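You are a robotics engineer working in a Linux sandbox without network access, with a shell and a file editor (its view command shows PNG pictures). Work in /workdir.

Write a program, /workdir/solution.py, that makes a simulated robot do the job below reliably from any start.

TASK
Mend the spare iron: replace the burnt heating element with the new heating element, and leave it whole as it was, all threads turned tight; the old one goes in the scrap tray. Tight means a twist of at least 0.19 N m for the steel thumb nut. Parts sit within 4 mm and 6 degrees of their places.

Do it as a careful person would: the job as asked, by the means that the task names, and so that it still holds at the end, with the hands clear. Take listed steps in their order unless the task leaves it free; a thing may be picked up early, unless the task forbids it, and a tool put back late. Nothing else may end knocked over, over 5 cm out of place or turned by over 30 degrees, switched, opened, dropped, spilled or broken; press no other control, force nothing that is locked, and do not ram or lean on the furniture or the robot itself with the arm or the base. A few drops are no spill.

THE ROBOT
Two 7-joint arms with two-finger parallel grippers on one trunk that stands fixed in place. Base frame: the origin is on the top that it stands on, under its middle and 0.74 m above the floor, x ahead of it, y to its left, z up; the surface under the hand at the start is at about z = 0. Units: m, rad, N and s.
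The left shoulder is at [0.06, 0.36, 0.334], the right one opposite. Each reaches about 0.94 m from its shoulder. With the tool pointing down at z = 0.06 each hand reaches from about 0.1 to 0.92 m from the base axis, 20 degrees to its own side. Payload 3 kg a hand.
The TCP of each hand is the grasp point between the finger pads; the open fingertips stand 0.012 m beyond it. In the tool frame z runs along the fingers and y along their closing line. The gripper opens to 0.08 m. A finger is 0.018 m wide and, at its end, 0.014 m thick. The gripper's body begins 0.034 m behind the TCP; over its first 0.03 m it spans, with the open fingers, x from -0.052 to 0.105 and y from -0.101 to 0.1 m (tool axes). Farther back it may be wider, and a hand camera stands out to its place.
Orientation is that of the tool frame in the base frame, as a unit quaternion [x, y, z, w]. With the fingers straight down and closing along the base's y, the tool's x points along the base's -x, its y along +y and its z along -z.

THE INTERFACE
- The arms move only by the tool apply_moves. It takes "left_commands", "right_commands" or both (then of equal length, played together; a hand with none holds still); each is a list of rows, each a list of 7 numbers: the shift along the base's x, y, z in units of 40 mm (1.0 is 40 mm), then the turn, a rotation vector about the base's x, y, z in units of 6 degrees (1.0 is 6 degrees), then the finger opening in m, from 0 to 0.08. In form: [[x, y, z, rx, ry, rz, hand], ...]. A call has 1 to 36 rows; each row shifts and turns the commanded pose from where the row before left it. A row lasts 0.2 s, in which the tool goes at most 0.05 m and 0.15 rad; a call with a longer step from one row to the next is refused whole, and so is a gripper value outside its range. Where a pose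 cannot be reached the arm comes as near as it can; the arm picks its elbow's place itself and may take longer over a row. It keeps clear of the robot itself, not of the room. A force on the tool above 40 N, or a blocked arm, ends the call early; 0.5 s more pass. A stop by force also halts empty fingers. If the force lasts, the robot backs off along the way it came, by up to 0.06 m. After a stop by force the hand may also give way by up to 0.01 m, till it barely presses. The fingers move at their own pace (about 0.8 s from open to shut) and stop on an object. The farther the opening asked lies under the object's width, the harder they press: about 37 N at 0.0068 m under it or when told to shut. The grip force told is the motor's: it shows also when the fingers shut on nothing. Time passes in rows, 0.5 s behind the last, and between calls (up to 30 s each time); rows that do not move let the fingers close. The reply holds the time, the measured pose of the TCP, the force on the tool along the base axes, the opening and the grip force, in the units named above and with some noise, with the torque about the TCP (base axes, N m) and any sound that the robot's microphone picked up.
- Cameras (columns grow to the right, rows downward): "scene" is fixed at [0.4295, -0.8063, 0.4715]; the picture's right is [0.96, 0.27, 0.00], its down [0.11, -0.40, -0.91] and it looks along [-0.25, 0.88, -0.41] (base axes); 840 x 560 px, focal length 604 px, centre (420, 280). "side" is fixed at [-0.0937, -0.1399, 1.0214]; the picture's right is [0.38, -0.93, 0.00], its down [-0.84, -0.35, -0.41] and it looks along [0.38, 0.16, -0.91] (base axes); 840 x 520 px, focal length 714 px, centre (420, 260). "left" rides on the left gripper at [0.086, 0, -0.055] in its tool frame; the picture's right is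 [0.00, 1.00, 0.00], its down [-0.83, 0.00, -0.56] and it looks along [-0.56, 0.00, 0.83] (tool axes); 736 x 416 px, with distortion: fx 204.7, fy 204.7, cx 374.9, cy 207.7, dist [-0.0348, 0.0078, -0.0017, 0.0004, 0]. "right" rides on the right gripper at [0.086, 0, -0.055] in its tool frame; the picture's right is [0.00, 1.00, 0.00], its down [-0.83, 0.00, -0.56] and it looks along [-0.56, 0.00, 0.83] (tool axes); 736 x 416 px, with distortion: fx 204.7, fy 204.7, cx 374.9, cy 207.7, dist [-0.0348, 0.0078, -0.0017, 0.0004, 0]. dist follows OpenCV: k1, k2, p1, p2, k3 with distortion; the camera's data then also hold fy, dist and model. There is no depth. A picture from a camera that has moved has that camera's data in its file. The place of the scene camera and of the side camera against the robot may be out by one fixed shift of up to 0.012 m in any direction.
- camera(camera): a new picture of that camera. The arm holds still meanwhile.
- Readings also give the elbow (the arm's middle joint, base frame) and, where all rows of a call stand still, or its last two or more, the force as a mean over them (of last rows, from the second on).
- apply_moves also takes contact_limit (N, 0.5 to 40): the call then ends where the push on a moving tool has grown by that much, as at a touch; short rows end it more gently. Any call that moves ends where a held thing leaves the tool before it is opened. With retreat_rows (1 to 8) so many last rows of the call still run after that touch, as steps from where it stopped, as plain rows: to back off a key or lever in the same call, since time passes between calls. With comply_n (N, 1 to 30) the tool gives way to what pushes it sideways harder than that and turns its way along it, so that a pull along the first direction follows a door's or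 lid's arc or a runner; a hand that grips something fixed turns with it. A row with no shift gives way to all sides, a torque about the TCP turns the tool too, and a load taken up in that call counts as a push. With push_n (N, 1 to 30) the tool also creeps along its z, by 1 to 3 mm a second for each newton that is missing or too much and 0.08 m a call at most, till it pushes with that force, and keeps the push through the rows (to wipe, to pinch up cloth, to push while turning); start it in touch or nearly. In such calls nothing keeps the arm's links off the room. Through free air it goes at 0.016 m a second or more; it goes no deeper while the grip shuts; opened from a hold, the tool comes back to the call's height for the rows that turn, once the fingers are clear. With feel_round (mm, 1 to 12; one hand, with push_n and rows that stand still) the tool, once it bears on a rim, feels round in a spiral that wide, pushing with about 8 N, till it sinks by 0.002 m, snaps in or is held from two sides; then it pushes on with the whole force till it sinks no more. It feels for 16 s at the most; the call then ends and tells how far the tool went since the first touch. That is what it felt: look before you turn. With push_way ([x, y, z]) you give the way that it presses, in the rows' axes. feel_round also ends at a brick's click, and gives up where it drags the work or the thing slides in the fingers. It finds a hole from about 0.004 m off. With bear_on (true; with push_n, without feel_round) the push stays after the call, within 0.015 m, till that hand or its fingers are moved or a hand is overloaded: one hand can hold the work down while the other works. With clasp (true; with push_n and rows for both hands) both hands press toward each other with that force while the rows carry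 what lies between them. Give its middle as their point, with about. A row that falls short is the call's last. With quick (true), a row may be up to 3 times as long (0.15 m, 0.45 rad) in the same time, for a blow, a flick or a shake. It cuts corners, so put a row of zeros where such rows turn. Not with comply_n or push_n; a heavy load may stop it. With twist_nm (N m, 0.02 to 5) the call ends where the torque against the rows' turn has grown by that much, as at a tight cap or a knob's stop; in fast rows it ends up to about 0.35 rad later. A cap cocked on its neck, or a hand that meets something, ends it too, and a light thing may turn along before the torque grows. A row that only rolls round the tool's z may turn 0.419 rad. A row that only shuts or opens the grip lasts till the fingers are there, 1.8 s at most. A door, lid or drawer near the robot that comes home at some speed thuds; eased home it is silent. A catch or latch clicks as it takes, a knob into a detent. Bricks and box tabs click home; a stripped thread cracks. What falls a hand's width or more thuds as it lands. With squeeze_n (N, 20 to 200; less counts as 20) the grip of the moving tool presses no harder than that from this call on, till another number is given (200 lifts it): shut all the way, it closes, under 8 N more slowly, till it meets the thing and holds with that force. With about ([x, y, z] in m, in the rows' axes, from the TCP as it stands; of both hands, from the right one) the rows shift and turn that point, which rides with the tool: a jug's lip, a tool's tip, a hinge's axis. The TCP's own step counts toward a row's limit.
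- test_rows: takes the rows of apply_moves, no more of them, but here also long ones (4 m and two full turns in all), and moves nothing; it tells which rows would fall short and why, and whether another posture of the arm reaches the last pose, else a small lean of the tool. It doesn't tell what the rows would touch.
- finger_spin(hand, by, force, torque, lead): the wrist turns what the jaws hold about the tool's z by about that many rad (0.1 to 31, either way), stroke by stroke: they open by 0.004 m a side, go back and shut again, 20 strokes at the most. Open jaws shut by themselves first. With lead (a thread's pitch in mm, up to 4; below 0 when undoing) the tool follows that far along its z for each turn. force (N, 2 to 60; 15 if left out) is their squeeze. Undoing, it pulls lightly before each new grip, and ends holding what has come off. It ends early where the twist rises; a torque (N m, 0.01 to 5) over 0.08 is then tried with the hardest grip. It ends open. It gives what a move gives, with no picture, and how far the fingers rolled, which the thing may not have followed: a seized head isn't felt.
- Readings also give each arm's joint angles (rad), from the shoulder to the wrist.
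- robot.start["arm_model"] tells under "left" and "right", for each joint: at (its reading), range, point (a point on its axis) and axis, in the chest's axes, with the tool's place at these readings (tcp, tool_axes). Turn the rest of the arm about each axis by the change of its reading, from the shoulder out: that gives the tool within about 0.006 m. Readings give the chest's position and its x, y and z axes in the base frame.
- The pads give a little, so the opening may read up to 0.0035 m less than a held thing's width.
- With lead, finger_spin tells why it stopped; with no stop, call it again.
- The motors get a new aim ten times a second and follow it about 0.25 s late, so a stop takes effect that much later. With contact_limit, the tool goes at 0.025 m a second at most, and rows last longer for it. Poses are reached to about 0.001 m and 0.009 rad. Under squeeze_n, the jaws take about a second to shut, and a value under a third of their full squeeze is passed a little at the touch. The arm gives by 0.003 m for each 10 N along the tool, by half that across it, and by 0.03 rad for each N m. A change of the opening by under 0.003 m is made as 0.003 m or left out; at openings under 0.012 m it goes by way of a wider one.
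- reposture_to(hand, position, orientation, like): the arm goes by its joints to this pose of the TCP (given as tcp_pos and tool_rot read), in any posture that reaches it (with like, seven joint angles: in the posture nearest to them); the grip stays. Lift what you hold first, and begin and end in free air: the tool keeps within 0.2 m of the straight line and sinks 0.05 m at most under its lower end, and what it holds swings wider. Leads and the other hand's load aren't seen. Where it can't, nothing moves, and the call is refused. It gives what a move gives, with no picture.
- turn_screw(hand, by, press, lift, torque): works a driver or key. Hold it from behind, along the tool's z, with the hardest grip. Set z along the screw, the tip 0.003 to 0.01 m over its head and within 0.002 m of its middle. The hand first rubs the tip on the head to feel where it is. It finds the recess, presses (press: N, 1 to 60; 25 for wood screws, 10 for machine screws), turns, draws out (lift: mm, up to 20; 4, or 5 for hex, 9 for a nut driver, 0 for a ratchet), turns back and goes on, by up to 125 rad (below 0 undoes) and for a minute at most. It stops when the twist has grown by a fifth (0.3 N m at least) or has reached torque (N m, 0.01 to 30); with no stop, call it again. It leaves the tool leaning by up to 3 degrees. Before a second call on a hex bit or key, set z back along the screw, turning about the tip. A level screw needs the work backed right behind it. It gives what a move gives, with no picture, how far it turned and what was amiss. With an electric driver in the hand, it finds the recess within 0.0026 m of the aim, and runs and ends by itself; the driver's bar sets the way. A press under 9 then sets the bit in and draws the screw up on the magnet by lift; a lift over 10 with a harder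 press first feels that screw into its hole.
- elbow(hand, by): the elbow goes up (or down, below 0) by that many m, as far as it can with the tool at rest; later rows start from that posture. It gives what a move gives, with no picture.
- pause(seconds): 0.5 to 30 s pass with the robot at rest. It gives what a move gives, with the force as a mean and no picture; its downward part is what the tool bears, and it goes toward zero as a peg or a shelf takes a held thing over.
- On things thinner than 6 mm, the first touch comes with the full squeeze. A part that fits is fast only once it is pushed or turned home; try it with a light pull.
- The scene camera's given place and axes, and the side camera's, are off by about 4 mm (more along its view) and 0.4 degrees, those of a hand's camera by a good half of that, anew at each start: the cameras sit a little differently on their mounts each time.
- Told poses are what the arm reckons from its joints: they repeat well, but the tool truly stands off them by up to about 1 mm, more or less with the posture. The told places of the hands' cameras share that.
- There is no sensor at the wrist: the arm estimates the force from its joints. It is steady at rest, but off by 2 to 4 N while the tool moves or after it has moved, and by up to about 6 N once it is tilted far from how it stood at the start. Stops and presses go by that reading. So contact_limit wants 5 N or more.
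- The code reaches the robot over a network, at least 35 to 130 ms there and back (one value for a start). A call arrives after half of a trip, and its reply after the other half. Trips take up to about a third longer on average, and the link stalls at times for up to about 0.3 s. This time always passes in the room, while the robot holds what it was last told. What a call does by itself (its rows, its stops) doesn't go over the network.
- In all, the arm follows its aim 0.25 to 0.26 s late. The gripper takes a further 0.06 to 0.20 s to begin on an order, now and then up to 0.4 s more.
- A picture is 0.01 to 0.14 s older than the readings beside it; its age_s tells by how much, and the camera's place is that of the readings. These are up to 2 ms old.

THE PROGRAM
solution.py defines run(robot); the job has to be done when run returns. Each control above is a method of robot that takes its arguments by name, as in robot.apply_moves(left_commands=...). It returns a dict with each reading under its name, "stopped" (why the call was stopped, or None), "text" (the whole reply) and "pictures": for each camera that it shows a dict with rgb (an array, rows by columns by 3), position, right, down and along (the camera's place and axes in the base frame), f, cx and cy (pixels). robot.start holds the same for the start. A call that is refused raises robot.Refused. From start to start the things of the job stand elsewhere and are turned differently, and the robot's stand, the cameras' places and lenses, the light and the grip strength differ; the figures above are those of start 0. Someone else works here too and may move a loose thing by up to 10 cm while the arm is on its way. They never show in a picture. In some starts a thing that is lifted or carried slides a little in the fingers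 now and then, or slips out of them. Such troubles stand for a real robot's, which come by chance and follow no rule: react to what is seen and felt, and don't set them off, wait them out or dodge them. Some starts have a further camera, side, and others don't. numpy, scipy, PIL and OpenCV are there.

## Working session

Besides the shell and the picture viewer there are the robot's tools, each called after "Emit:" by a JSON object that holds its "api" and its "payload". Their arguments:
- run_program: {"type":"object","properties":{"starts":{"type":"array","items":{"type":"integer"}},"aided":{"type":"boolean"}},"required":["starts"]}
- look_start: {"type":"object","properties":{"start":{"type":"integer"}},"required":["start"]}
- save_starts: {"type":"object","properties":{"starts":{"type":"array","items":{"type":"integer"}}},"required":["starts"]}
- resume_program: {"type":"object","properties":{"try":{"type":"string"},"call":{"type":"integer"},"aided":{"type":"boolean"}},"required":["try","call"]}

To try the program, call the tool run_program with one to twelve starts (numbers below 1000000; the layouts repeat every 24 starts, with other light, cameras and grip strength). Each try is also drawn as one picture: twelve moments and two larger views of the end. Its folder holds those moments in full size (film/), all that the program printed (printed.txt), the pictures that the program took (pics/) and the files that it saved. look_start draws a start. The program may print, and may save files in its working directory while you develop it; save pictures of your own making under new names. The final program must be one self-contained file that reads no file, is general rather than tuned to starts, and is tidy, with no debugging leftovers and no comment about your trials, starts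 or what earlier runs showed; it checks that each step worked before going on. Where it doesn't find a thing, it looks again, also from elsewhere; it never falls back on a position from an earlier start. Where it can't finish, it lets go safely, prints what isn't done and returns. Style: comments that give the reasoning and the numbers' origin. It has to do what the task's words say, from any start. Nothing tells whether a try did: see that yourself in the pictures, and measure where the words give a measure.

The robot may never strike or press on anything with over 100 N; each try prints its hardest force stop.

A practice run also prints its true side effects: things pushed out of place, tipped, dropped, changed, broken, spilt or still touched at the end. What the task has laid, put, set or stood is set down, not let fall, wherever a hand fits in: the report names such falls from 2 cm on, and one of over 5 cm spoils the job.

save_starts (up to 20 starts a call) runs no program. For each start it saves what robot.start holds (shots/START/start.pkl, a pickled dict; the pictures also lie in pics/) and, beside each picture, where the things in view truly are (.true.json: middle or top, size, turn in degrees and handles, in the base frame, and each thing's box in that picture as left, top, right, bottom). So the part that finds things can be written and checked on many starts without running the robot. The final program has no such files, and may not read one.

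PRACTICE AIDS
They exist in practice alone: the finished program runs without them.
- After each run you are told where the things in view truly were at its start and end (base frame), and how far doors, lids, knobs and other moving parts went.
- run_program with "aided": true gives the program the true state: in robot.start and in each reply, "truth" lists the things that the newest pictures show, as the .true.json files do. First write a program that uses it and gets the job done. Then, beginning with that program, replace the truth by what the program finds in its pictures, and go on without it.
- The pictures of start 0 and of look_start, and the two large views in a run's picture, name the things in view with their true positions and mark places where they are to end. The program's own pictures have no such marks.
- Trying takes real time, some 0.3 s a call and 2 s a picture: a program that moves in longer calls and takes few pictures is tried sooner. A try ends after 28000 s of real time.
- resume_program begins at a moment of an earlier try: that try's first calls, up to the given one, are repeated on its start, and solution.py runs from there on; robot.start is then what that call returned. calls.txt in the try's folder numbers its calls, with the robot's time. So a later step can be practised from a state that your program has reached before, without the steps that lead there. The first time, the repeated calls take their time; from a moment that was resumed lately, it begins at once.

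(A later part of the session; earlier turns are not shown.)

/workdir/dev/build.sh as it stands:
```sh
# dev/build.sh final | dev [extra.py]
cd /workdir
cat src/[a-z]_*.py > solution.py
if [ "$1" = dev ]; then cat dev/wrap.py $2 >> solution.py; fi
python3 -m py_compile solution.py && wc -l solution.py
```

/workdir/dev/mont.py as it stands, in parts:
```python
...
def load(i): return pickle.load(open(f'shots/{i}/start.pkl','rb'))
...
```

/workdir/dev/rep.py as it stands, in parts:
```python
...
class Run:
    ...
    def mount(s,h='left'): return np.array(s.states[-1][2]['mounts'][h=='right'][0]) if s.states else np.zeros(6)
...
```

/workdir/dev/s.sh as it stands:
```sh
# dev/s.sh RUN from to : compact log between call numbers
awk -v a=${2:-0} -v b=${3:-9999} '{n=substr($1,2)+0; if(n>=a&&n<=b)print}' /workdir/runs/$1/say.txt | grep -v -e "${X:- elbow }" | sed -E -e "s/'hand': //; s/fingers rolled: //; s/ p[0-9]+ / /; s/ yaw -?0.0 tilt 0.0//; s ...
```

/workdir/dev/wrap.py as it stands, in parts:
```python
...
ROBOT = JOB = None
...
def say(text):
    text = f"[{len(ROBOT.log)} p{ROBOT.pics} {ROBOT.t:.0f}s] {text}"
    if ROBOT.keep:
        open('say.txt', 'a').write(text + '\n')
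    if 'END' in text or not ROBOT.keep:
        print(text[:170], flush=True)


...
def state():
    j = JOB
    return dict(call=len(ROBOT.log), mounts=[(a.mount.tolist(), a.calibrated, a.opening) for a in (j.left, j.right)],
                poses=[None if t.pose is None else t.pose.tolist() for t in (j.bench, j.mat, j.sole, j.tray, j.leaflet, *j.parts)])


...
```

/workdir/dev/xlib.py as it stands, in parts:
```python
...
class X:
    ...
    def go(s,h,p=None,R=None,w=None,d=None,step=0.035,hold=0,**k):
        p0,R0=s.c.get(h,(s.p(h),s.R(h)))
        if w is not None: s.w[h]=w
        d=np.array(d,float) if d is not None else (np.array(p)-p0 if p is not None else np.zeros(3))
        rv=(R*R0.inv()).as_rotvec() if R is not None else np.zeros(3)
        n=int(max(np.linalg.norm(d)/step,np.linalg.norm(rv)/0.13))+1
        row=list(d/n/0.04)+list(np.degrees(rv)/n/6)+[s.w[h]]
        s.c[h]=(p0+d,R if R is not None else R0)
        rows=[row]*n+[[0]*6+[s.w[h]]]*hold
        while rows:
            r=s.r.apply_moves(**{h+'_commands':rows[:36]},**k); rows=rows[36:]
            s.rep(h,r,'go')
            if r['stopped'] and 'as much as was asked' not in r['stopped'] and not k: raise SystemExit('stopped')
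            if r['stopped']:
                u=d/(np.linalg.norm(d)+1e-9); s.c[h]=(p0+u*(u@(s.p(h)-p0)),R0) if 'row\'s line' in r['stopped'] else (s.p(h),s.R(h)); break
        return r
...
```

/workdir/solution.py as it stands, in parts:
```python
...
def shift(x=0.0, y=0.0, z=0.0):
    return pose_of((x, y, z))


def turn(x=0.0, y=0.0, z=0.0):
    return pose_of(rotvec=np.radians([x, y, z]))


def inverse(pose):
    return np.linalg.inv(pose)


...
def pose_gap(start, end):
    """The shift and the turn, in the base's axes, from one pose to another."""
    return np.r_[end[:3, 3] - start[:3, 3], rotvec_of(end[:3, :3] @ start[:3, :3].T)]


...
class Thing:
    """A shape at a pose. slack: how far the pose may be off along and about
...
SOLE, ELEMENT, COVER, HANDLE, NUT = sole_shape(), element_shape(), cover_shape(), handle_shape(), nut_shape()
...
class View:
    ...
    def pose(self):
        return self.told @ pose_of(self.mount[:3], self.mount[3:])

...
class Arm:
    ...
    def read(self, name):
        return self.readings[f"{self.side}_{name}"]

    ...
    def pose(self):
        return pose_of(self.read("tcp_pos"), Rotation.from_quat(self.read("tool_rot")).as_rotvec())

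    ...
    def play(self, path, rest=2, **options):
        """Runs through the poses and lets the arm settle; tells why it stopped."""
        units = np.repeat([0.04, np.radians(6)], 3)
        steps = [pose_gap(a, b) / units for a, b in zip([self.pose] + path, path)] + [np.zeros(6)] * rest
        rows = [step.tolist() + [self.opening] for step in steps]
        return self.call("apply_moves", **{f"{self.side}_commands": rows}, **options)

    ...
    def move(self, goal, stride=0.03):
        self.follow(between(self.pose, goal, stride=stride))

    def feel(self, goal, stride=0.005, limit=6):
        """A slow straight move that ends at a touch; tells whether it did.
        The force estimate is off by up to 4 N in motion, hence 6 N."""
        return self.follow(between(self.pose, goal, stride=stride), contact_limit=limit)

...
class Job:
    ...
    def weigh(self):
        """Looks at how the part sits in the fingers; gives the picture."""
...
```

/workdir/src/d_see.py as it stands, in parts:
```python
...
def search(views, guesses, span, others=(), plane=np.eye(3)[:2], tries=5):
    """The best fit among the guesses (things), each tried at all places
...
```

```bash
cd /workdir; for s in 0 14 17 20 22 21 3; do echo "== $s"; awk '/== bring cover/{n++} n>=2{print} /== bring front nut/&&n>=2{exit}' runs/025_start$s/say.txt | grep -e 'weigh' -e 'track sole n1' -e 'STOP=[a-z]' -e 'feel_round' -e 'lower' | sed -E -e "s/'hand': //; s/ p[0-9]+ [0-9]+s//; s/\(left hand\)//; s/apply_moves //; s/'//g; s/stopped in //; s/the force on the tool //; s/, / /g; s/ +/ /g; s/push_n: 10 feel_round: 3 push_way: .0 0 -1./FEEL/; s/STOP=.*touch:/went/; s/ STOP=row.*//" | cut -c1-150 | grep -v 'at \[[45]'; done
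```

```text
== 0
[379] weigh cover m 0.77 s 1054 w 0.031 slid [0.1 -0.0 -0.2] [0.0 0.3 0.0] at [233.5 -46.1 185.5] yaw 0.3 tilt 0.3 ERR [-0.5 0.9 0.5] 0.3
[379] track sole n1 m 0.86 s 101 at [233.6 -50.3 78.8] yaw 0.1 tilt 0.1 ERR [-0.4 -0.3 3.8] 0.1
[383] {contact_limit: 9} p=[0.234 -0.0411 0.0678] F=[0.0 0.0 0.0] w=0.031
[383] lower cover -> True over home -0.1
[384] weigh cover m 0.75 s 1049 w 0.031 slid [0.1 0.1 -0.3] [0.0 0.5 -0.0] at [234.0 -45.7 44.4] yaw 0.1 tilt 0.1 ERR [0.0 1.3 0.4] 0.1
[409] weigh handle m 0.70 s 675 w 0.0301 slid [-0.2 -0.2 -0.1] [-0.0 -0.1 -0.0] at [232.9 -40.8 195.9] yaw -0.2 tilt 0.3 ERR [-0.1 0.2 -0.1] -0.2
[409] track sole n1 m 0.79 s 160 at [233.3 -50.4 78.8] yaw 0.2 tilt 0.1 ERR [-0.7 -0.4 3.8] 0.2
[413] lower handle -> True over home -0.1
[414] weigh handle m 0.68 s 668 w 0.0301 slid [0.2 -0.3 -0.1] [-0.0 -0.0 -0.0] at [234.1 -41.4 89.0] yaw 0.2 tilt 0.1 ERR [0.1 0.6 -0.0] 0.2
== 14
[350] weigh cover m 0.79 s 1051 w 0.0311 slid [-0.2 0.1 0.3] [-0.0 0.4 -0.0] at [281.8 -97.0 185.0] yaw -0.2 tilt 0.4 ERR [-0.2 1.0 0.0] -0.2
[350] track sole n1 m 0.84 s 85 at [282.4 -101.1 78.6] yaw -0.0 tilt 0.1 ERR [-0.6 -0.1 3.6] -0.0
[354] lower cover -> True over home -0.2
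[355] weigh cover m 0.78 s 1045 w 0.0311 slid [-0.3 0.1 0.2] [-0.0 0.8 -0.0] at [283.0 -97.3 44.1] yaw -0.4 tilt 0.1 ERR [-0.0 1.7 0.1] -0.4
[379] weigh handle m 0.70 s 668 w 0.0299 slid [-0.2 -0.3 0.5] [0.0 0.5 -0.0] at [282.4 -92.0 195.7] yaw 0.2 tilt 0.3 ERR [-0.6 0.0 -0.3] 0.2
[379] track sole n1 m 0.82 s 167 at [282.1 -101.2 78.6] yaw -0.1 tilt 0.0 ERR [-0.9 -0.2 3.6] -0.1
[383] lower handle -> True over home 0.2
[384] weigh handle m 0.66 s 665 w 0.0299 slid [-0.1 -0.4 1.0] [0.0 0.6 0.1] at [282.3 -91.4 88.5] yaw -0.3 tilt 0.2 ERR [-0.7 0.6 -0.5] -0.3
== 17
[362] weigh cover m 0.74 s 1036 w 0.0309 slid [-0.5 -0.1 0.1] [0.3 0.0 -0.3] at [282.1 -47.2 185.2] yaw 0.4 tilt 0.2 ERR [0.1 0.8 0.2] 0.4
[362] track sole n1 m 0.00 s 0 at [282.9 -51.3 78.9] yaw 0.2 tilt 0.0 ERR [-0.1 -0.3 3.9] 0.2
[366] {contact_limit: 9} p=[0.2829 -0.042 0.0719] F=[-1.6 0.6 -1.9] w=0.0308
[367] {FEEL} p=[0.2821 -0.041 0.0691] F=[-0.2 0.0 -0.1] w=0.0309 went [-0.0007 0.0013 -0.0023]
[367] lower cover -> True over home 0.9
[368] weigh cover m 0.77 s 996 w 0.0309 slid [0.2 0.4 1.3] [0.3 0.3 -2.3] at [282.2 -45.4 44.1] yaw 0.1 tilt 0.3 ERR [0.2 1.6 0.1] 0.1
[392] weigh handle m 0.69 s 736 w 0.0299 slid [-0.0 0.0 -0.1] [0.0 0.4 0.2] at [282.3 -42.1 197.0] yaw 0.5 tilt 0.4 ERR [0.3 -0.1 -0.0] -0.5
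[392] track sole n1 m 0.76 s 85 at [282.8 -51.5 78.8] yaw 0.6 tilt 0.0 ERR [-0.2 -0.5 3.8] -0.4
[396] lower handle -> True over home 0.4
[397] weigh handle m 0.67 s 738 w 0.0299 slid [0.2 -0.1 0.2] [0.0 0.5 0.2] at [282.4 -42.0 89.2] yaw 1.0 tilt 0.3 ERR [-0.6 -0.0 0.2] -0.0
== 20
[339] weigh cover m 0.78 s 1049 w 0.0312 slid [0.1 -0.2 0.0] [0.0 -0.4 -0.3] at [282.5 -95.4 185.1] yaw 0.4 tilt 0.2 ERR [-0.5 0.6 0.1] -0.6
[339] track sole n1 m 0.85 s 81 at [283.2 -100.2 78.9] yaw 0.2 tilt 0.1 ERR [0.2 -1.2 3.9] -0.8
[344] lower cover -> True over home 0.1
[345] weigh cover m 0.78 s 1046 w 0.0312 slid [0.1 -0.3 0.3] [0.0 -0.4 -0.2] at [283.0 -96.1 44.3] yaw 0.2 tilt 0.2 ERR [-0.0 0.9 0.3] -0.8
[371] weigh handle m 0.69 s 672 w 0.0302 slid [0.3 -0.4 1.2] [0.0 -0.2 0.2] at [283.1 -92.3 196.6] yaw -0.2 tilt 0.2 ERR [0.1 -0.3 -0.4] -0.2
[371] track sole n1 m 0.87 s 164 at [283.9 -100.1 78.9] yaw 0.0 tilt 0.1 ERR [0.9 -1.1 3.9] -1.0
[375] lower handle -> True over home -0.0
[376] weigh handle m 0.65 s 681 w 0.0299 slid [0.5 -0.3 1.5] [0.0 -0.2 0.4] at [284.0 -90.8 88.8] yaw 0.1 tilt 0.1 ERR [0.0 0.2 -0.2] -0.9
== 22
[320] weigh cover m 0.69 s 1053 w 0.031 slid [-0.1 0.3 -0.1] [-0.0 0.1 -0.9] at [284.2 -96.3 185.7] yaw 0.8 tilt 0.1 ERR [-0.8 1.7 0.7] -0.2
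[320] track sole n1 m 0.00 s 0 at [284.1 -99.4 79.0] yaw 0.2 tilt 0.0 ERR [0.1 -0.4 4.0] 0.2
[324] lower cover -> True over home -0.4
[325] weigh cover m 0.74 s 1049 w 0.031 slid [-0.2 0.0 -0.4] [-0.0 0.5 -0.7] at [284.3 -94.8 44.3] yaw -0.0 tilt 0.2 ERR [-0.7 1.2 0.3] -0.0
[347] weigh handle m 0.63 s 658 w 0.0299 slid [0.0 0.2 0.3] [-0.0 0.2 0.4] at [284.4 -89.7 195.7] yaw -0.4 tilt 0.2 ERR [-0.6 0.3 -0.3] -0.4
[347] track sole n1 m 0.75 s 148 at [284.0 -99.4 79.0] yaw 0.1 tilt 0.0 ERR [0.0 -0.4 4.0] 0.1
[351] lower handle -> True over home -0.6
[352] weigh handle m 0.63 s 671 w 0.0299 slid [-0.3 0.0 0.2] [-0.0 0.2 0.2] at [284.2 -89.5 88.7] yaw 0.6 tilt 0.2 ERR [0.2 0.5 -0.3] -0.4
== 21
[373] weigh cover m 0.70 s 1046 w 0.031 slid [-0.4 -0.2 -0.3] [-0.0 0.2 -0.7] at [233.2 -46.0 185.3] yaw -0.2 tilt 0.2 ERR [0.2 1.0 0.3] 0.8
[373] track sole n1 m 0.84 s 85 at [233.5 -49.5 79.1] yaw -0.4 tilt 0.1 ERR [0.5 0.5 4.1] -0.4
[377] lower cover -> True over home -0.2
[378] weigh cover m 0.74 s 1051 w 0.031 slid [0.1 0.0 -0.2] [-0.0 0.3 -0.5] at [233.6 -45.2 44.3] yaw -1.0 tilt 0.2 ERR [0.6 1.8 0.3] 0.0
[400] weigh handle m 0.66 s 660 w 0.0301 slid [0.3 -0.2 -0.8] [-0.0 0.2 -0.2] at [387.0 429.2 87.2] yaw -29.8 tilt 0.2 ERR [-0.0 1.2 0.2] 0.2
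[406] weigh handle m 0.62 s 676 w 0.0301 slid [0.4 -0.0 -0.6] [-0.0 0.3 0.0] at [233.8 -40.6 196.0] yaw -0.5 tilt 0.4 ERR [-0.2 0.4 0.0] -0.5
[406] track sole n1 m 0.81 s 166 at [234.8 -48.9 79.1] yaw -0.7 tilt 0.1 ERR [1.8 1.1 4.1] -0.7
[410] lower handle -> True over home -0.8
[411] weigh handle m 0.63 s 676 w 0.0301 slid [0.5 0.1 -0.5] [-0.0 0.4 -0.1] at [234.8 -40.3 88.4] yaw -0.4 tilt 0.2 ERR [0.8 0.7 -0.6] -0.4
== 3
[344] weigh cover m 0.68 s 1033 w 0.031 slid [0.3 0.3 0.7] [-0.5 -0.1 -0.5] at [234.9 -95.5 185.6] yaw 0.6 tilt 0.1 ERR [-0.1 1.5 -0.4] 0.6
[344] track sole n1 m 0.00 s 0 at [234.9 -99.8 79.0] yaw 0.3 tilt 0.1 ERR [-0.1 0.2 4.0] 0.3
[348] lower cover -> True over home -0.3
[349] weigh cover m 0.74 s 1036 w 0.031 slid [0.1 0.1 0.7] [-0.5 0.2 -0.5] at [235.4 -95.3 44.2] yaw 0.1 tilt 0.2 ERR [0.4 0.7 0.2] 0.1
[372] weigh handle m 0.67 s 664 w 0.03 slid [0.2 -0.2 0.2] [0.0 0.0 0.3] at [235.1 -89.5 196.1] yaw 0.0 tilt 0.2 ERR [0.1 0.5 0.1] 0.0
[372] track sole n1 m 0.80 s 144 at [234.9 -99.9 79.0] yaw 0.1 tilt 0.1 ERR [-0.1 0.1 4.0] 0.1
[376] lower handle -> True over home -0.6
[377] weigh handle m 0.67 s 671 w 0.03 slid [-0.0 0.1 0.2] [0.0 0.1 0.1] at [234.8 -90.0 88.6] yaw 0.0 tilt 0.3 ERR [0.8 0.0 -0.4] 0.0
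```

```bash
cd /workdir; W=210 sh dev/s.sh 025_start20 476 496; echo; W=210 sh dev/s.sh 025_start7 262 292
```

```text
[480 1394s] track rear nut n1 m 0.84 s 218 at [569.9 335.3 8.5] yaw -135.0 tilt 0.0 ERR [-0.1 0.3 -0.5]
[483 1398s] track rear nut n2 m 0.81 s 312 at [569.8 335.3 8.6] yaw -135.0 tilt 0.0 ERR [-0.2 0.3 -0.4]
[486 1401s] weigh rear nut m 0.80 s 285 w 0.0242 slid [-0.2 -0.2 0.6] [-0.0 0.0 0.1] at [569.4 334.9 58.5] yaw -135.0 tilt 0.3 ERR [-0.6 -0.1 -0.5]
[487 1403s] {} p=[0.5695 0.3352 0.1616] F=[-0.3 0.1 -1.2] w=0.0 STOP=row 4 : the held thing left the tool; the comman 
[487 1403s] !! bring: Astray the rear nut is not in the fingers
[487 1403s] == recover rear nut cpu 47
[492 1409s] search span 0.15 n 12 cpu 2.5 match 0.72 seen 108 at [531.0 331.0 12.0] yaw 119 tilt 1
[492 1409s] found rear nut at [530.9 330.5 12.0] yaw 119.0 tilt 0.6 ERR [2.9 2.5 3.0] Ttilt 180
[494 1416s] search span 0.01 n 1 cpu 0.2 match 0.61 seen 260 at [529.0 330.0 8.0] yaw 119 tilt 0
[494 1416s] search span 0.01 n 1 cpu 0.2 match 0.56 seen 264 at [530.0 330.0 12.0] yaw 120 tilt 0
[494 1416s] search span 0.01 n 1 cpu 0.2 match 0.51 seen 268 at [527.0 329.0 16.0] yaw 119 tilt 0
[494 1416s] search span 0.01 n 1 cpu 0.2 match 0.69 seen 256 at [527.0 329.0 4.0] yaw 120 tilt 2
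[494 1416s] search span 0.01 n 1 cpu 0.2 match 0.62 seen 257 at [527.0 329.0 7.0] yaw 119 tilt 1
[494 1416s] search span 0.01 n 1 cpu 0.1 match 0.53 seen 264 at [527.0 329.0 15.0] yaw 119 tilt 1
[494 1416s] search span 0.01 n 1 cpu 0.2 match 0.65 seen 257 at [527.0 329.0 5.0] yaw 120 tilt 1
[494 1416s] found part rear nut at [527.5 328.6 4.3] yaw 119.6 tilt 1.6 ERR [-0.5 0.6 -4.7] Ttilt 180
[494 1416s] == bring rear nut cpu 51
[494 1416s] !! plan: Trouble neither hand can take the rear nut where it lies
[494 1416s] == let_go cpu 51
[496 1423s] END cpu 51 real 2493

[266 1360s] track sole n2 m 0.84 s 794 at [235.2 -149.3 78.9] yaw 1.0 tilt 0.1 ERR [0.2 0.7 3.9] -0.0
[266 1360s] == bring new element cpu 35
[266 1360s] plan new element cpu 4.1 right grip [26]
[268 1370s] reposture_to {left position: [0.269 0.636 0.247]} p=[0.2682 0.6366 0.2464] F=[-1.6 1.7 -0.8] w=0.0326 STOP= 
[269 1374s] reposture_to {right position: [0.33 -0.14 0.22]} p=[0.3299 -0.1399 0.2199] F=[1.0 0.6 1.1] w=0.0799 STOP= 
[275 1383s] calibrated right [ 0.7 1.5 -2.6] [ 0.15 -0.02 -0.06] mat 0.98 sole 0.92 rear nut 0.75 front nut 0.78 handle 0.67 cover 0.75 burnt element 0.78 new element 0.00 mat at [235.0 -148.9 4.1] yaw 0.4 tilt
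[281 1397s] track new element n1 m 0.75 s 1053 at [226.5 -446.0 19.1] yaw -84.4 tilt 1.5 ERR [0.5 1.0 0.1] 0.6
[284 1401s] track new element n2 m 0.84 s 937 at [227.7 -446.0 20.2] yaw -84.7 tilt 0.7 ERR [1.7 1.0 1.2] 0.3
[288 1406s] weigh new element m 0.78 s 891 w 0.0078 slid [0.3 0.0 -1.5] [0.0 -0.0 -0.2] at [228.2 -445.9 70.0] yaw -84.7 tilt 1.0 ERR [2.2 0.1 1.0] 0.3
[288 1406s] !! bring: Trouble the new element cant be set down as it sits in the fingers
[288 1406s] == let_go cpu 42
[289 1412s] {contact_limit: 6} p=[0.2565 -0.4113 0.0249] F=[1.2 0.6 -0.2] w=0.0078 STOP=row 13 (right hand): changed by as mu 
[292 1422s] END cpu 42 real 2464
```

```bash
cd /workdir; python3 - <<'E'
import re,glob
for f in sorted(glob.glob('runs/02[45]_*/say.txt')):
    for l in open(f):
        m=re.search(r'weigh (.*) m ([\d.]+) s \d+ w [\d.]+ slid (\[.*?\]) (\[.*?\])',l)
        if m:
            a,b=eval(m[3]),eval(m[4])
            if float(m[2])<.56 or max(map(abs,a))>2 or max(map(abs,b))>3: print(f.split('/')[1],re.sub(r' +',' ',l.strip().replace(', ',' '))[:175])
E
```

```text
024_start1 [236 p55 965s] weigh burnt element m 0.88 s 1141 w 0.0146 slid [-0.3 0.0 1.3] [-0.1 -4.1 0.1] at [234.9 -86.5 168.4] yaw -0.0 tilt 3.9 ERR [-0.1 1.5 1.4] -0.0 Ttilt 4
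024_start1 [240 p56 971s] weigh burnt element m 0.88 s 1141 w 0.0146 slid [-0.2 0.2 0.9] [-0.1 -4.0 0.1] at [258.6 166.5 66.2] yaw 3.3 tilt 0.3 ERR [-0.4 1.5 1.2] 0.3
024_start1 [244 p57 977s] weigh burnt element m 0.85 s 1141 w 0.0146 slid [-0.3 0.1 1.0] [-0.1 -3.9 0.1] at [257.7 165.9 16.4] yaw 3.3 tilt 0.1 ERR [-0.3 0.9 1.4] 0.3
024_start1 [262 p63 1004s] weigh new element m 0.83 s 1133 w 0.0146 slid [-0.8 0.2 2.6] [2.8 -7.3 0.6] at [332.0 -339.0 69.1] yaw 14.6 tilt 1.6 ERR [-1.0 1.0 1.1] -0.4 Ttilt 1
024_start1 [266 p64 1010s] weigh new element m 0.85 s 1133 w 0.0146 slid [-1.3 0.4 3.1] [2.8 -7.1 0.7] at [234.6 -86.8 171.4] yaw -0.1 tilt 0.4 ERR [-0.4 1.2 1.4] -0.1 Ttilt 1
024_start1 [272 p65 1022s] weigh new element m 0.68 s 1133 w 0.0146 slid [-1.7 0.3 2.9] [2.8 -7.0 0.6] at [234.4 -87.3 30.2] yaw -0.1 tilt 0.1 ERR [-0.6 0.7 1.2] -0.1 Ttilt 1
024_start14 [168 p38 741s] weigh front nut m 0.74 s 275 w 0.0242 slid [-0.5 0.0 2.7] [0.0 0.1 0.0] at [614.8 230.4 56.6] yaw 0.1 tilt 0.0 ERR [-0.2 -0.6 -0.4] Ttilt 1
024_start14 [172 p39 746s] weigh front nut m 0.87 s 275 w 0.0242 slid [-0.5 -0.2 2.9] [0.0 0.1 0.1] at [615.9 231.0 8.3] yaw -0.4 tilt 0.2 ERR [-0.1 0.0 -0.7]
024_start14 [278 p67 924s] weigh new element m 0.56 s 1131 w 0.015 slid [3.2 0.5 0.4] [1.1 -2.7 1.2] at [344.1 -354.4 62.9] yaw -0.1 tilt 0.1 ERR [2.1 1.6 -1.1] -0.1 Ttilt 4
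024_start14 [282 p68 929s] weigh new element m 0.71 s 1142 w 0.015 slid [5.2 0.3 -0.3] [1.1 -2.7 1.2] at [344.7 -354.7 19.3] yaw 0.1 tilt 0.7 ERR [1.7 1.3 -0.7] 0.1 Ttilt 2
024_start14 [320 p78 983s] weigh new element m 0.86 s 1141 w 0.0145 slid [3.4 -0.0 -1.3] [-0.1 -3.0 -0.3] at [345.8 -354.8 70.4] yaw -0.3 tilt 0.6 ERR [-0.2 1.2 0.4] -0.3
024_start14 [322 p79 985s] weigh new element m 0.85 s 1125 w 0.0145 slid [3.5 -0.4 -1.3] [-0.1 -3.0 -0.3] at [345.5 -354.8 61.8] yaw -0.2 tilt 0.2 ERR [0.5 1.2 0.8] -0.2
024_start14 [326 p80 991s] weigh new element m 0.84 s 1125 w 0.0145 slid [3.3 -0.3 -1.1] [-0.1 -2.9 -0.2] at [347.0 -354.3 20.0] yaw 0.2 tilt 0.0 ERR [0.0 0.7 1.0] 0.2
024_start14 [381 p94 1082s] weigh cover m 0.75 s 1042 w 0.0311 slid [0.0 -0.2 -3.0] [0.3 0.7 -0.9] at [283.6 -94.1 187.2] yaw 0.6 tilt 0.2 ERR [-0.4 -0.1 0.2] 0.6
024_start14 [383 p95 1084s] weigh cover m 0.82 s 1041 w 0.0311 slid [0.7 -0.0 -2.9] [0.2 0.9 -0.6] at [282.1 -91.2 186.1] yaw -0.7 tilt 0.3 ERR [0.1 1.8 0.1] 0.3
024_start14 [392 p96 1100s] weigh cover m 0.40 s 872 w 0.0308 slid [-7.2 -0.5 6.0] [-0.5 20.6 1.4] at [283.6 -98.2 175.5] yaw -1.8 tilt 20.9 ERR [2.6 -3.2 -5.5] -4.8 Ttilt 23
024_start6 [296 p70 1077s] weigh new element m 0.55 s 1144 w 0.0148 slid [1.6 -0.1 -0.9] [-0.8 -1.8 -0.3] at [331.9 -304.6 64.3] yaw -86.8 tilt 4.3 ERR [1.9 0.4 -2.7] 0.2 Ttilt 3
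024_start6 [302 p72 1087s] weigh new element m 0.67 s 1169 w 0.0148 slid [2.0 -0.2 -3.6] [-0.8 -1.7 0.0] at [398.0 -303.6 19.6] yaw 0.2 tilt 0.4 ERR [1.0 3.4 -0.4] -0.8 Ttilt 2
024_start9 [255 p63 987s] weigh new element m 0.74 s 652 w 0.0696 slid [0.2 0.0 0.1] [0.1 -3.2 0.0] at [309.4 -298.4 73.0] yaw -86.5 tilt 2.8 ERR [1.4 -0.4 4.0] 0.5
025_start14 [105 p24 469s] weigh rear nut m 0.77 s 279 w 0.0242 slid [-0.8 -0.1 6.1] [0.3 -0.3 0.0] at [585.8 335.7 53.4] yaw -0.2 tilt 0.5 ERR [0.8 -0.3 -0.6]
025_start14 [109 p25 475s] weigh rear nut m 0.89 s 280 w 0.0242 slid [-0.7 0.0 6.7] [0.3 -0.3 -0.0] at [586.6 335.6 7.9] yaw -0.1 tilt 0.2 ERR [0.6 -0.4 -1.1]
025_start14 [188 p41 891s] weigh front nut m 0.85 s 282 w 0.0242 slid [0.4 -0.1 2.0] [0.2 -4.2 -0.0] at [283.4 -140.9 169.6] yaw -88.2 tilt 4.3 ERR [0.4 0.1 -0.4] Ttilt 5
025_start14 [190 p42 895s] weigh front nut m 0.84 s 281 w 0.0242 slid [0.6 -0.1 1.8] [0.2 -4.2 -0.1] at [360.5 66.5 58.1] yaw -90.2 tilt 0.2 ERR [-0.5 -0.5 0.1]
025_start14 [194 p43 901s] weigh front nut m 0.81 s 281 w 0.0242 slid [0.6 -0.1 2.1] [0.2 -4.2 -0.1] at [360.9 66.0 8.6] yaw -89.4 tilt 0.0 ERR [-0.1 0.0 -0.4]
025_start14 [230 p53 958s] weigh cover m 0.77 s 1045 w 0.0306 slid [0.1 -0.4 5.8] [0.2 -0.4 -1.9] at [282.9 -95.8 179.5] yaw 1.7 tilt 0.8 ERR [-0.1 1.2 -0.5] 0.7 Ttilt 1
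025_start14 [234 p54 966s] weigh cover m 0.81 s 1054 w 0.0306 slid [0.2 -0.1 5.1] [-0.2 -1.3 -1.5] at [496.4 216.1 76.2] yaw -30.5 tilt 1.1 ERR [0.4 1.1 0.2] 0.5 Ttilt 1
025_start14 [238 p55 972s] weigh cover m 0.76 s 1053 w 0.0306 slid [0.4 -0.1 5.2] [-0.2 -1.3 -1.5] at [496.0 215.7 26.7] yaw -30.1 tilt 0.3 ERR [1.0 0.7 -0.3] -0.1
025_start14 [252 p59 994s] weigh burnt element m 0.92 s 1112 w 0.0145 slid [0.8 -0.1 0.9] [-0.4 -4.1 -0.2] at [283.3 -87.2 168.9] yaw 0.1 tilt 3.9 ERR [0.3 0.8 0.9] 0.1 Ttilt 5
025_start14 [256 p60 1001s] weigh burnt element m 0.91 s 1108 w 0.0145 slid [0.4 -0.2 0.7] [-0.4 -4.1 -0.2] at [330.6 210.5 66.1] yaw 10.0 tilt 0.1 ERR [-0.4 1.5 1.1] 0.0 Ttilt 1
025_start14 [260 p61 1007s] weigh burnt element m 0.87 s 1112 w 0.0145 slid [1.1 0.2 0.5] [-0.4 -4.1 -0.1] at [333.0 209.8 16.2] yaw 10.4 tilt 0.4 ERR [-0.0 0.8 1.2] 0.4
025_start14 [293 p71 1068s] weigh new element m 0.88 s 1116 w 0.0145 slid [0.1 0.1 -0.4] [0.1 -4.4 0.2] at [347.2 -354.4 59.9] yaw 0.3 tilt 3.9 ERR [0.2 1.6 -0.1] 0.3 Ttilt 4
025_start14 [295 p72 1071s] weigh new element m 0.91 s 1088 w 0.0145 slid [0.2 -0.0 -0.5] [0.1 -4.4 0.2] at [345.8 -354.2 61.4] yaw -0.2 tilt 0.4 ERR [0.8 0.8 0.4] -0.2
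025_start14 [299 p73 1077s] weigh new element m 0.81 s 1121 w 0.0145 slid [0.6 0.0 -0.3] [0.1 -4.4 0.1] at [345.6 -354.4 20.1] yaw -0.2 tilt 0.1 ERR [0.6 1.6 0.1] -0.2
025_start14 [408 p102 1255s] weigh front nut m 0.83 s 281 w 0.0239 slid [0.3 -0.0 6.6] [-0.1 -0.3 0.0] at [282.8 -140.4 164.0] yaw 0.2 tilt 0.4 ERR [0.8 0.6 -1.0]
025_start14 [413 p103 1263s] weigh front nut m 0.84 s 280 w 0.0239 slid [0.6 0.1 6.4] [-0.1 -0.3 0.2] at [282.3 -140.6 139.9] yaw 0.1 tilt 0.3 ERR [0.3 0.4 -0.1]
025_start17 [195 p41 932s] weigh front nut m 0.79 s 294 w 0.0241 slid [0.1 -0.0 2.5] [0.0 -0.0 0.1] at [284.3 -89.6 169.3] yaw -15.7 tilt 0.1 ERR [0.3 0.4 -0.7] Ttilt 1
025_start17 [203 p43 944s] weigh front nut m 0.71 s 293 w 0.0241 slid [-1.0 0.1 2.2] [0.0 -0.1 -0.1] at [296.3 125.7 8.4] yaw -89.9 tilt 0.3 ERR [0.3 -1.3 -0.6] Ttilt 1
025_start17 [237 p53 997s] weigh cover m 0.62 s 1073 w 0.0308 slid [-2.3 -0.2 6.8] [0.2 -2.4 1.0] at [284.8 -48.8 179.3] yaw -0.7 tilt 2.0 ERR [0.8 -0.8 -0.7] -2.7 Ttilt 1
025_start17 [241 p54 1005s] weigh cover m 0.59 s 1072 w 0.0308 slid [-2.2 -0.1 6.7] [0.2 -2.3 0.9] at [536.2 291.3 75.7] yaw -45.0 tilt 0.2 ERR [0.2 -1.7 -1.3] -2.0 Ttilt 1
025_start17 [245 p55 1012s] weigh cover m 0.63 s 1077 w 0.0308 slid [-1.5 -0.1 6.4] [0.2 -2.8 0.2] at [535.7 291.6 25.5] yaw -44.4 tilt 0.6 ERR [-0.3 -0.4 -0.5] -1.4
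025_start17 [302 p70 1104s] weigh new element m 0.65 s 943 w 0.0697 slid [-3.5 0.2 1.9] [-1.4 4.0 -1.3] at [340.7 -259.4 70.4] yaw -74.3 tilt 0.9 ERR [3.7 0.6 1.4] -0.3
025_start17 [329 p77 1151s] weigh new element m 0.86 s 1109 w 0.0145 slid [0.0 0.6 1.7] [-0.1 -4.1 0.0] at [283.6 -38.5 168.8] yaw 0.2 tilt 3.9 ERR [-0.4 1.5 0.8] 0.2 Ttilt 4
025_start17 [331 p78 1153s] weigh new element m 0.86 s 1109 w 0.0145 slid [0.2 0.6 1.7] [-0.1 -4.1 0.1] at [283.2 -37.6 171.3] yaw 0.2 tilt 0.5 ERR [0.2 1.4 1.3] 0.2 Ttilt 1
025_start17 [337 p79 1165s] weigh new element m 0.70 s 1113 w 0.0145 slid [0.0 0.3 1.3] [-0.1 -4.0 0.1] at [283.8 -38.0 30.2] yaw 0.5 tilt 0.1 ERR [-0.2 1.0 1.2] -0.5
025_start2 [278 p67 988s] weigh new element m 0.55 s 942 w 0.0696 slid [-1.6 0.2 0.3] [-0.4 1.5 0.3] at [346.7 -301.4 62.2] yaw -0.0 tilt 0.2 ERR [-2.3 1.6 -1.8] -1.0 Ttilt 3
025_start2 [347 p82 1124s] weigh cover m 0.37 s 912 w 0.0309 slid [-5.4 0.3 4.7] [-0.8 13.4 -0.9] at [286.3 -53.5 179.0] yaw -4.5 tilt 19.0 ERR [1.3 -2.5 -2.0] -4.5 Ttilt 19
025_start20 [272 p66 882s] weigh new element m 0.59 s 1167 w 0.0148 slid [-7.8 -0.1 -4.0] [-0.4 5.5 0.5] at [278.3 -376.0 66.9] yaw -119.1 tilt 4.1 ERR [3.3 3.0 -0.1] -0.1 Ttilt 4
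025_start20 [275 p67 894s] weigh new element m 0.79 s 1168 w 0.0148 slid [-3.6 -0.2 -4.9] [-0.3 2.2 0.7] at [348.1 -400.1 62.3] yaw -0.1 tilt 3.7 ERR [-0.9 0.9 1.3] -0.1 Ttilt 4
025_start20 [278 p68 898s] weigh new element m 0.81 s 1168 w 0.0148 slid [-3.9 -0.1 -4.7] [-0.3 2.1 0.6] at [344.6 -354.2 62.7] yaw -0.0 tilt 0.3 ERR [-1.4 0.8 0.7] -0.0
025_start20 [282 p69 904s] weigh new element m 0.76 s 1163 w 0.0148 slid [-4.0 -0.3 -4.8] [-0.3 2.0 0.4] at [344.7 -354.3 19.9] yaw 0.2 tilt 0.2 ERR [-1.3 0.7 0.9] 0.2
025_start20 [301 p74 933s] weigh new element m 0.82 s 1147 w 0.0146 slid [-0.4 0.1 1.8] [0.6 -3.4 0.4] at [283.1 -87.0 168.6] yaw -0.2 tilt 3.1 ERR [0.1 1.0 0.6] -0.2 Ttilt 4
025_start20 [303 p75 934s] weigh new element m 0.82 s 1146 w 0.0146 slid [-0.4 0.3 1.7] [0.6 -3.4 0.5] at [283.1 -86.3 171.1] yaw 0.4 tilt 0.2 ERR [0.1 1.7 1.1] -0.6 Ttilt 1
025_start20 [309 p76 946s] weigh new element m 0.63 s 1147 w 0.0146 slid [-0.3 0.2 1.2] [0.6 -3.4 0.4] at [282.8 -87.0 30.5] yaw 0.3 tilt 0.2 ERR [-0.2 1.0 1.5] -0.7
025_start21 [332 p72 1025s] weigh new element m 0.61 s 1114 w 0.0144 slid [3.2 0.3 5.2] [-0.3 -5.0 -1.0] at [238.8 -254.1 66.3] yaw -87.3 tilt 5.5 ERR [0.8 -0.1 -2.7] 0.7
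025_start21 [336 p73 1034s] weigh new element m 0.83 s 1156 w 0.0144 slid [1.1 0.1 3.6] [-0.2 0.4 -0.5] at [233.2 -37.1 173.9] yaw -0.6 tilt 5.3 ERR [1.2 0.9 -0.1] 0.4 Ttilt 5
025_start21 [338 p74 1036s] weigh new element m 0.86 s 1176 w 0.0144 slid [0.9 0.0 3.5] [-0.2 0.4 -0.5] at [232.5 -36.4 171.8] yaw 0.2 tilt 0.2 ERR [0.5 0.6 -0.2] 0.2
025_start21 [344 p75 1047s] weigh new element m 0.61 s 1152 w 0.0144 slid [1.3 -0.1 3.5] [-0.2 0.5 -0.4] at [233.8 -37.0 29.6] yaw -0.1 tilt 0.1 ERR [0.8 1.0 0.6] 0.9
025_start22 [264 p66 897s] weigh new element m 0.56 s 1103 w 0.0145 slid [3.6 0.4 3.6] [-0.5 -14.7 0.3] at [356.3 -410.7 65.4] yaw -113.4 tilt 10.3 ERR [0.3 -1.7 -2.6] 0.6
025_start22 [266 p67 902s] weigh new element m 0.57 s 1103 w 0.0145 slid [1.7 0.5 3.5] [-1.0 -12.3 0.2] at [302.6 -299.4 62.6] yaw -90.2 tilt 2.5 ERR [0.6 -1.4 -2.4] -0.2 Ttilt 10
025_start22 [270 p68 908s] weigh new element m 0.75 s 1112 w 0.0145 slid [-1.0 0.3 0.9] [-0.6 -4.7 0.1] at [303.1 -299.8 24.3] yaw -89.7 tilt 7.5 ERR [1.1 0.2 0.3] 0.3 Ttilt 8
025_start3 [286 p68 1059s] weigh new element m 0.82 s 1176 w 0.0146 slid [1.1 0.4 -3.4] [-0.0 -0.0 -0.1] at [250.3 -377.7 70.1] yaw -17.6 tilt 0.1 ERR [0.3 1.3 1.1] -0.6
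025_start3 [288 p69 1062s] weigh new element m 0.83 s 1176 w 0.0146 slid [0.9 0.3 -3.6] [-0.0 -0.1 -0.0] at [292.6 -353.8 62.0] yaw -0.2 tilt 0.3 ERR [-0.4 1.2 1.0] -0.2
025_start3 [292 p70 1068s] weigh new element m 0.82 s 1176 w 0.0146 slid [1.2 0.4 -3.4] [-0.0 -0.1 0.1] at [292.0 -354.3 20.2] yaw 0.2 tilt 0.2 ERR [-0.0 1.7 1.2] 0.2
025_start9 [262 p66 958s] weigh new element m 0.45 s 1033 w 0.0699 slid [-0.8 0.1 3.0] [-0.2 -13.5 -0.8] at [316.3 -295.8 55.2] yaw -88.8 tilt 12.5 ERR [5.3 2.2 -6.8] -2.8 Ttilt 5
025_start9 [264 p67 962s] weigh new element m 0.56 s 1014 w 0.0699 slid [2.1 0.3 3.8] [-0.4 -12.2 -1.4] at [251.3 -300.7 63.1] yaw -89.5 tilt 1.3 ERR [1.3 1.3 -4.9] -1.5 Ttilt 5
025_start9 [268 p68 967s] weigh new element m 0.61 s 1018 w 0.0699 slid [1.8 0.3 3.8] [0.6 -13.4 -1.3] at [255.2 -300.3 19.1] yaw -90.0 tilt 1.4 ERR [1.2 1.7 -2.9] -1.0 Ttilt 2
025_start9 [282 p72 989s] weigh new element m 0.54 s 1175 w 0.0148 slid [0.5 0.1 -1.8] [-0.5 1.6 -0.1] at [255.2 -302.4 64.7] yaw -88.3 tilt 7.1 ERR [1.2 -1.4 -1.3] -0.3 Ttilt 2
025_start9 [284 p73 994s] weigh new element m 0.54 s 1175 w 0.0148 slid [-0.9 0.4 -0.6] [0.1 3.0 0.5] at [296.4 -354.5 62.2] yaw -0.4 tilt 1.7 ERR [0.4 1.5 -0.8] -0.4 Ttilt 6
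025_start9 [288 p74 1000s] weigh new element m 0.78 s 1144 w 0.0148 slid [3.4 0.3 -3.3] [0.0 -3.7 0.0] at [294.3 -355.2 24.5] yaw 0.5 tilt 6.3 ERR [0.3 0.8 1.5] -0.5 Ttilt 6
025_start9 [351 p91 1109s] weigh cover m 0.48 s 1054 w 0.0307 slid [-5.1 0.5 7.9] [0.4 -2.9 -0.2] at [238.7 -100.8 176.7] yaw 0.3 tilt 3.3 ERR [3.7 -3.8 -3.3] -4.7 Ttilt 1
025_start9 [367 p96 1136s] weigh cover m 0.46 s 1056 w 0.0307 slid [-4.7 0.3 7.3] [0.5 -2.6 -0.5] at [234.0 -95.1 185.6] yaw 0.5 tilt 0.5 ERR [3.0 -3.1 -3.4] -4.5 Ttilt 3
025_start9 [380 p97 1173s] weigh cover m 0.44 s 931 w 0.0307 slid [-1.4 0.4 3.8] [-0.8 10.8 -3.0] at [230.1 -98.6 189.1] yaw 2.2 tilt 20.4 ERR [0.1 1.4 0.1] -2.8 Ttilt 19
```

```bash
cd /workdir; cat dev/x1.py; sed -n '1,3p;330,338p' runs/025_start2/calls.txt | cut -c1-160; ls runs | tr '\n' ' '; ls shots/0 shots/0/pics 2>/dev/null | head -20; ls runs/024_start1 runs/024_start1/pics 2>/dev/null | head
```

```text
def _mend(self):
    for arm in (self.left, self.right):
        x, y, _ = arm.pose[:3, 3]
        arm.play(between(arm.pose, shift(max(x - 0.08, 0.36), y, 0.29) @ DOWN))
    for arm, y in ((self.left, 0.36), (self.right, -0.36)):
        arm.play(between(arm.pose, shift(0.36, y, 0.27) @ DOWN))
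        arm.play(between(arm.pose, shift(0.5, y, 0.34) @ turn(y=-60) @ DOWN))
        arm.view()
        arm.play(between(arm.pose, shift(0.53, y, 0.38) @ turn(y=-80) @ DOWN))
        arm.view()
        arm.play(between(arm.pose, shift(0.5, y * 1.2, 0.38) @ turn(z=30 * np.sign(y)) @ turn(y=-80) @ DOWN))
        arm.view()
Job.mend = _mend
1 2.0 s apply_moves
2 3.8 s apply_moves
3 5.8 s reposture_to
330 1075.4 s apply_moves
331 1076.7 s elbow
332 1079.3 s apply_moves
333 1080.5 s elbow
334 1080.6 s camera
335 1081.8 s apply_moves
336 1084.6 s apply_moves
337 1086.1 s apply_moves
338 1089.8 s apply_moves
003_start0 004_start0 005_start0 006_start0 007_start0 008_start0 009_start0 010_start0 011_start0 012_start0 013_start0 014_start0 015_start0 016_start0 017_start0 018_start0 019_start0 020_start0 020_start11 020_start12 020_start5 021_start0 021_start11 021_start18 021_start5 021_start6 021_start7 022_start11 023_start0 023_start1 023_start10 023_start14 023_start18 023_start2 023_start20 023_start22 023_start5 023_start6 023_start7 023_start9 024_start0 024_start1 024_start14 024_start6 024_start7 024_start9 025_start0 025_start14 025_start17 025_start2 025_start20 025_start21 025_start22 025_start3 025_start7 025_start9 shots/0:
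pics
start.pkl

shots/0/pics:
000_left.json
000_left.png
000_left.true.json
000_right.json
000_right.png
000_right.true.json
000_scene.json
000_scene.png
000_scene.true.json
000_side.json
000_side.png
000_side.true.json
runs/024_start1:
calls.txt
film.png
log.pkl
printed.txt
say.txt
solution.py
```

```bash
cd /workdir; cat dev/lib.py; find runs -name '*.png' | grep -v film.png | wc -l
```

```text
import sys,glob,pickle
sys.path.insert(0,'/workdir/dev')
from geo import shot,start,things
exec(''.join(open(f).read() for f in sorted(glob.glob('/workdir/src/[a-f]_*.py'))),globals())
CAMT=np.eye(4);CAMT[:3]=np.column_stack([[0,1,0],[-0.8269,0,-0.5624],[-0.5624,0,0.8269],[0.085,0.0003,-0.0559]])
def mkview(c,mount,w=None):
    if w is None: w=c.get('rep',{}).get('left_gripper_width',0.05)
    v=View(c,mount,None); v.tool=v.told@inverse(CAMT)
    ls=gripper(w); ls=ls[3:]
    v.hand=Thing(Shape([(l,UNSEEN,UNSEEN) for l in ls],spacing=1),v.tool); v.rgb=c['rgb']; return v
COL={ANY:(0,255,255),DARK:(0,255,0),BRIGHT:(255,255,0),RED:(255,0,0),BRASS:(255,0,255)}
def draw(v,ths,others=(),sc=3,crop=None,pad=12,tag=''):
    E=[v.edges(t,[o for o in (*ths,*others) if o is not t]) for t in ths]
    px=np.vstack([e[1] for e in E]);lk=np.concatenate([e[3] for e in E])
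    if crop is None:
        if len(px)==0: crop=(0,0,736,416)
        else: crop=(*np.maximum(px.min(0)-pad,0).astype(int),*np.minimum(px.max(0)+pad,[736,416]).astype(int))
    if sc>20: sc=sc/max(crop[2]-crop[0],crop[3]-crop[1])
    im=cv2.resize(v.rgb[crop[1]:crop[3],crop[0]:crop[2],::-1],None,fx=sc,fy=sc,interpolation=cv2.INTER_CUBIC)
    im=(255*(im/255.)**0.75).astype(np.uint8)
    for p,l in zip(px,lk):
        q=((p-crop[:2]+.5)*sc-.5); cv2.circle(im,(int(round(q[0])),int(round(q[1]))),1,COL[l],-1)
    cv2.putText(im,str(tag),(3,14),0,.5,(0,255,255))
    return im
def sheet(ims,cols=2,f='a'):
    H=max(i.shape[0] for i in ims);W=max(i.shape[1] for i in ims)
    ims=[np.pad(i,((0,H-i.shape[0]),(0,W-i.shape[1]),(0,0))) for i in ims]
    while len(ims)%cols: ims.append(ims[0]*0)
    cv2.imwrite(f'/workdir/dev/{f}.jpg',np.vstack([np.hstack(ims[r:r+cols]) for r in range(0,len(ims),cols)]),[1,90])
def ortho(v,pose,xs,ys,z,res=0.0003,grid=0.01):
    # rows = x, cols = y in the frame `pose`
    X,Y=np.meshgrid(np.arange(xs[0],xs[1],res),np.arange(ys[0],ys[1],res),indexing='ij')
    px=v.project(carry(pose,np.stack([X,Y,X*0+z],-1))).astype(np.float32)
    im=cv2.remap(v.rgb[:,:,::-1].copy(),px,None,cv2.INTER_CUBIC); im=(255*(im/255.)**0.7).astype(np.uint8)
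    for x in np.arange(np.ceil(xs[0]/grid),xs[1]/grid):
        for y in np.arange(np.ceil(ys[0]/grid),ys[1]/grid):
            cv2.circle(im,(int(round((y*grid-ys[0])/res)),int(round((x*grid-xs[0])/res))),2 if x%5==0 and y%5==0 else 1,(0,0,255) if x==0 or y==0 else (0,255,0),-1)
    return im
def show(T): return np.round(T[:3,3]*1000,1).tolist(),np.round(np.degrees(rotvec_of(T)),2).tolist()
0
```

```bash
cd /workdir
cat > dev/res.py <<'E'
# python3 dev/res.py RUN CALL extra.py : dev build that restores the job's state as last saved before CALL, then runs go(job) of extra.py
import sys,pickle,subprocess
run,call,extra=sys.argv[1],int(sys.argv[2]),sys.argv[3]
start,log,states=pickle.load(open(f'/workdir/runs/{run}/log.pkl','rb'))
s=[x for x in states if x[2]['call']<=call][-1][2]
st={k:v for k,v in start.items() if k not in('pictures','truth','text')}
for _,_,r in log[:call]: st.update({k:v for k,v in r.items() if k not in('pictures','truth','text')})
src=f'''
BASE_START = {st!r}
BASE_STATE = {s!r}
_init = Job.__init__


def _resumed(self, robot):
    robot.start = {{**BASE_START, **robot.start}}
    _init(self, robot)
    for t, p in zip((self.bench, self.mat, self.sole, self.tray, self.leaflet, *self.parts), BASE_STATE['poses']):
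        t.pose = None if p is None else np.array(p)
    for a, m in zip((self.left, self.right), BASE_STATE['mounts']):
        a.mount[:], a.calibrated, a.opening = m
    for part, asides in zip(self.parts, BASE_STATE.get('asides', ())):
        if len(asides) == 1:
            part.asides = [np.array(p) for p in asides]
    self.arm = self.left


Job.__init__ = _resumed
''' + open(extra).read() + '\nJob.mend = go\n'
open('/tmp/extra.py','w').write(src)
subprocess.run(['sh','/workdir/dev/build.sh','dev','/tmp/extra.py'])
E
python3 - <<'E'
p='/workdir/dev/wrap.py';s=open(p).read()
s=s.replace("poses=[None if","asides=[[p.tolist() for p in t.asides[:2]] for t in j.parts],\n                poses=[None if")
open(p,'w').write(s)
E
cat > dev/x2.py <<'E'


def go(j):
    arm, part = j.left, j.cover
    arm.part, arm.grip, arm.opening = part, part.grips[0], 0.0
    arm.load = Thing(COVER, inverse(arm.grip.pose))
    j.weigh()
    home = j.sole.pose @ inverse(arm.load.pose)
    arm.move(shift(z=0.105) @ home)
    offs = [(0, 0, 0)] + [(x, y, 0) for r in (0.6, 1.2) for x, y in ((-r, 0), (-r, -r), (0, -r), (r, -r), (r, 0), (r, r), (0, r), (-r, r))]
    offs += [(0, 0, 0), (0, 0, 1), (0, 0, -1), (-1.8, 0, 0), (0, -1.8, 0), (1.8, 0, 0), (0, 1.8, 0), (-2.6, 0, 0), (0, -2.6, 0), (2.6, 0, 0), (0, 2.6, 0)]
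    for x, y, a in offs:
        home = j.sole.pose @ shift(x / 1000, y / 1000) @ turn(z=a) @ inverse(arm.load.pose)
        arm.play([shift(z=0.099) @ home], rest=3)
        arm.play([shift(z=0.099) @ home], rest=3)
        e = pose_gap(shift(z=0.099) @ home, arm.pose)
        f0 = np.array(arm.read('contact_force'))
        t = arm.feel(shift(z=0.090) @ home, 0.001, limit=5)
        f1, z = np.array(arm.read('contact_force')), arm.pose[2, 3] - home[2, 3]
        say(f"PROBE {x} {y} {a} err {np.round(e[:3] * 1000, 2)} {np.round(np.degrees(e[3:]), 2)} touched {t} rise {z * 1000:.1f} dF {np.round(f1 - f0, 1)} M {arm.read('moment')}")
        j.weigh()
        say('TRUE ' + str([(t['name'][:10], t['centre'], t['yaw'], t['tilt']) for t in ROBOT.truth if t['name'] in ('iron cover', 'spare iron sole')]))
        arm.play([shift(z=0.099) @ home], rest=1)
E
python3 dev/res.py 025_start2 334 dev/x2.py
```

```text
1671 solution.py
```

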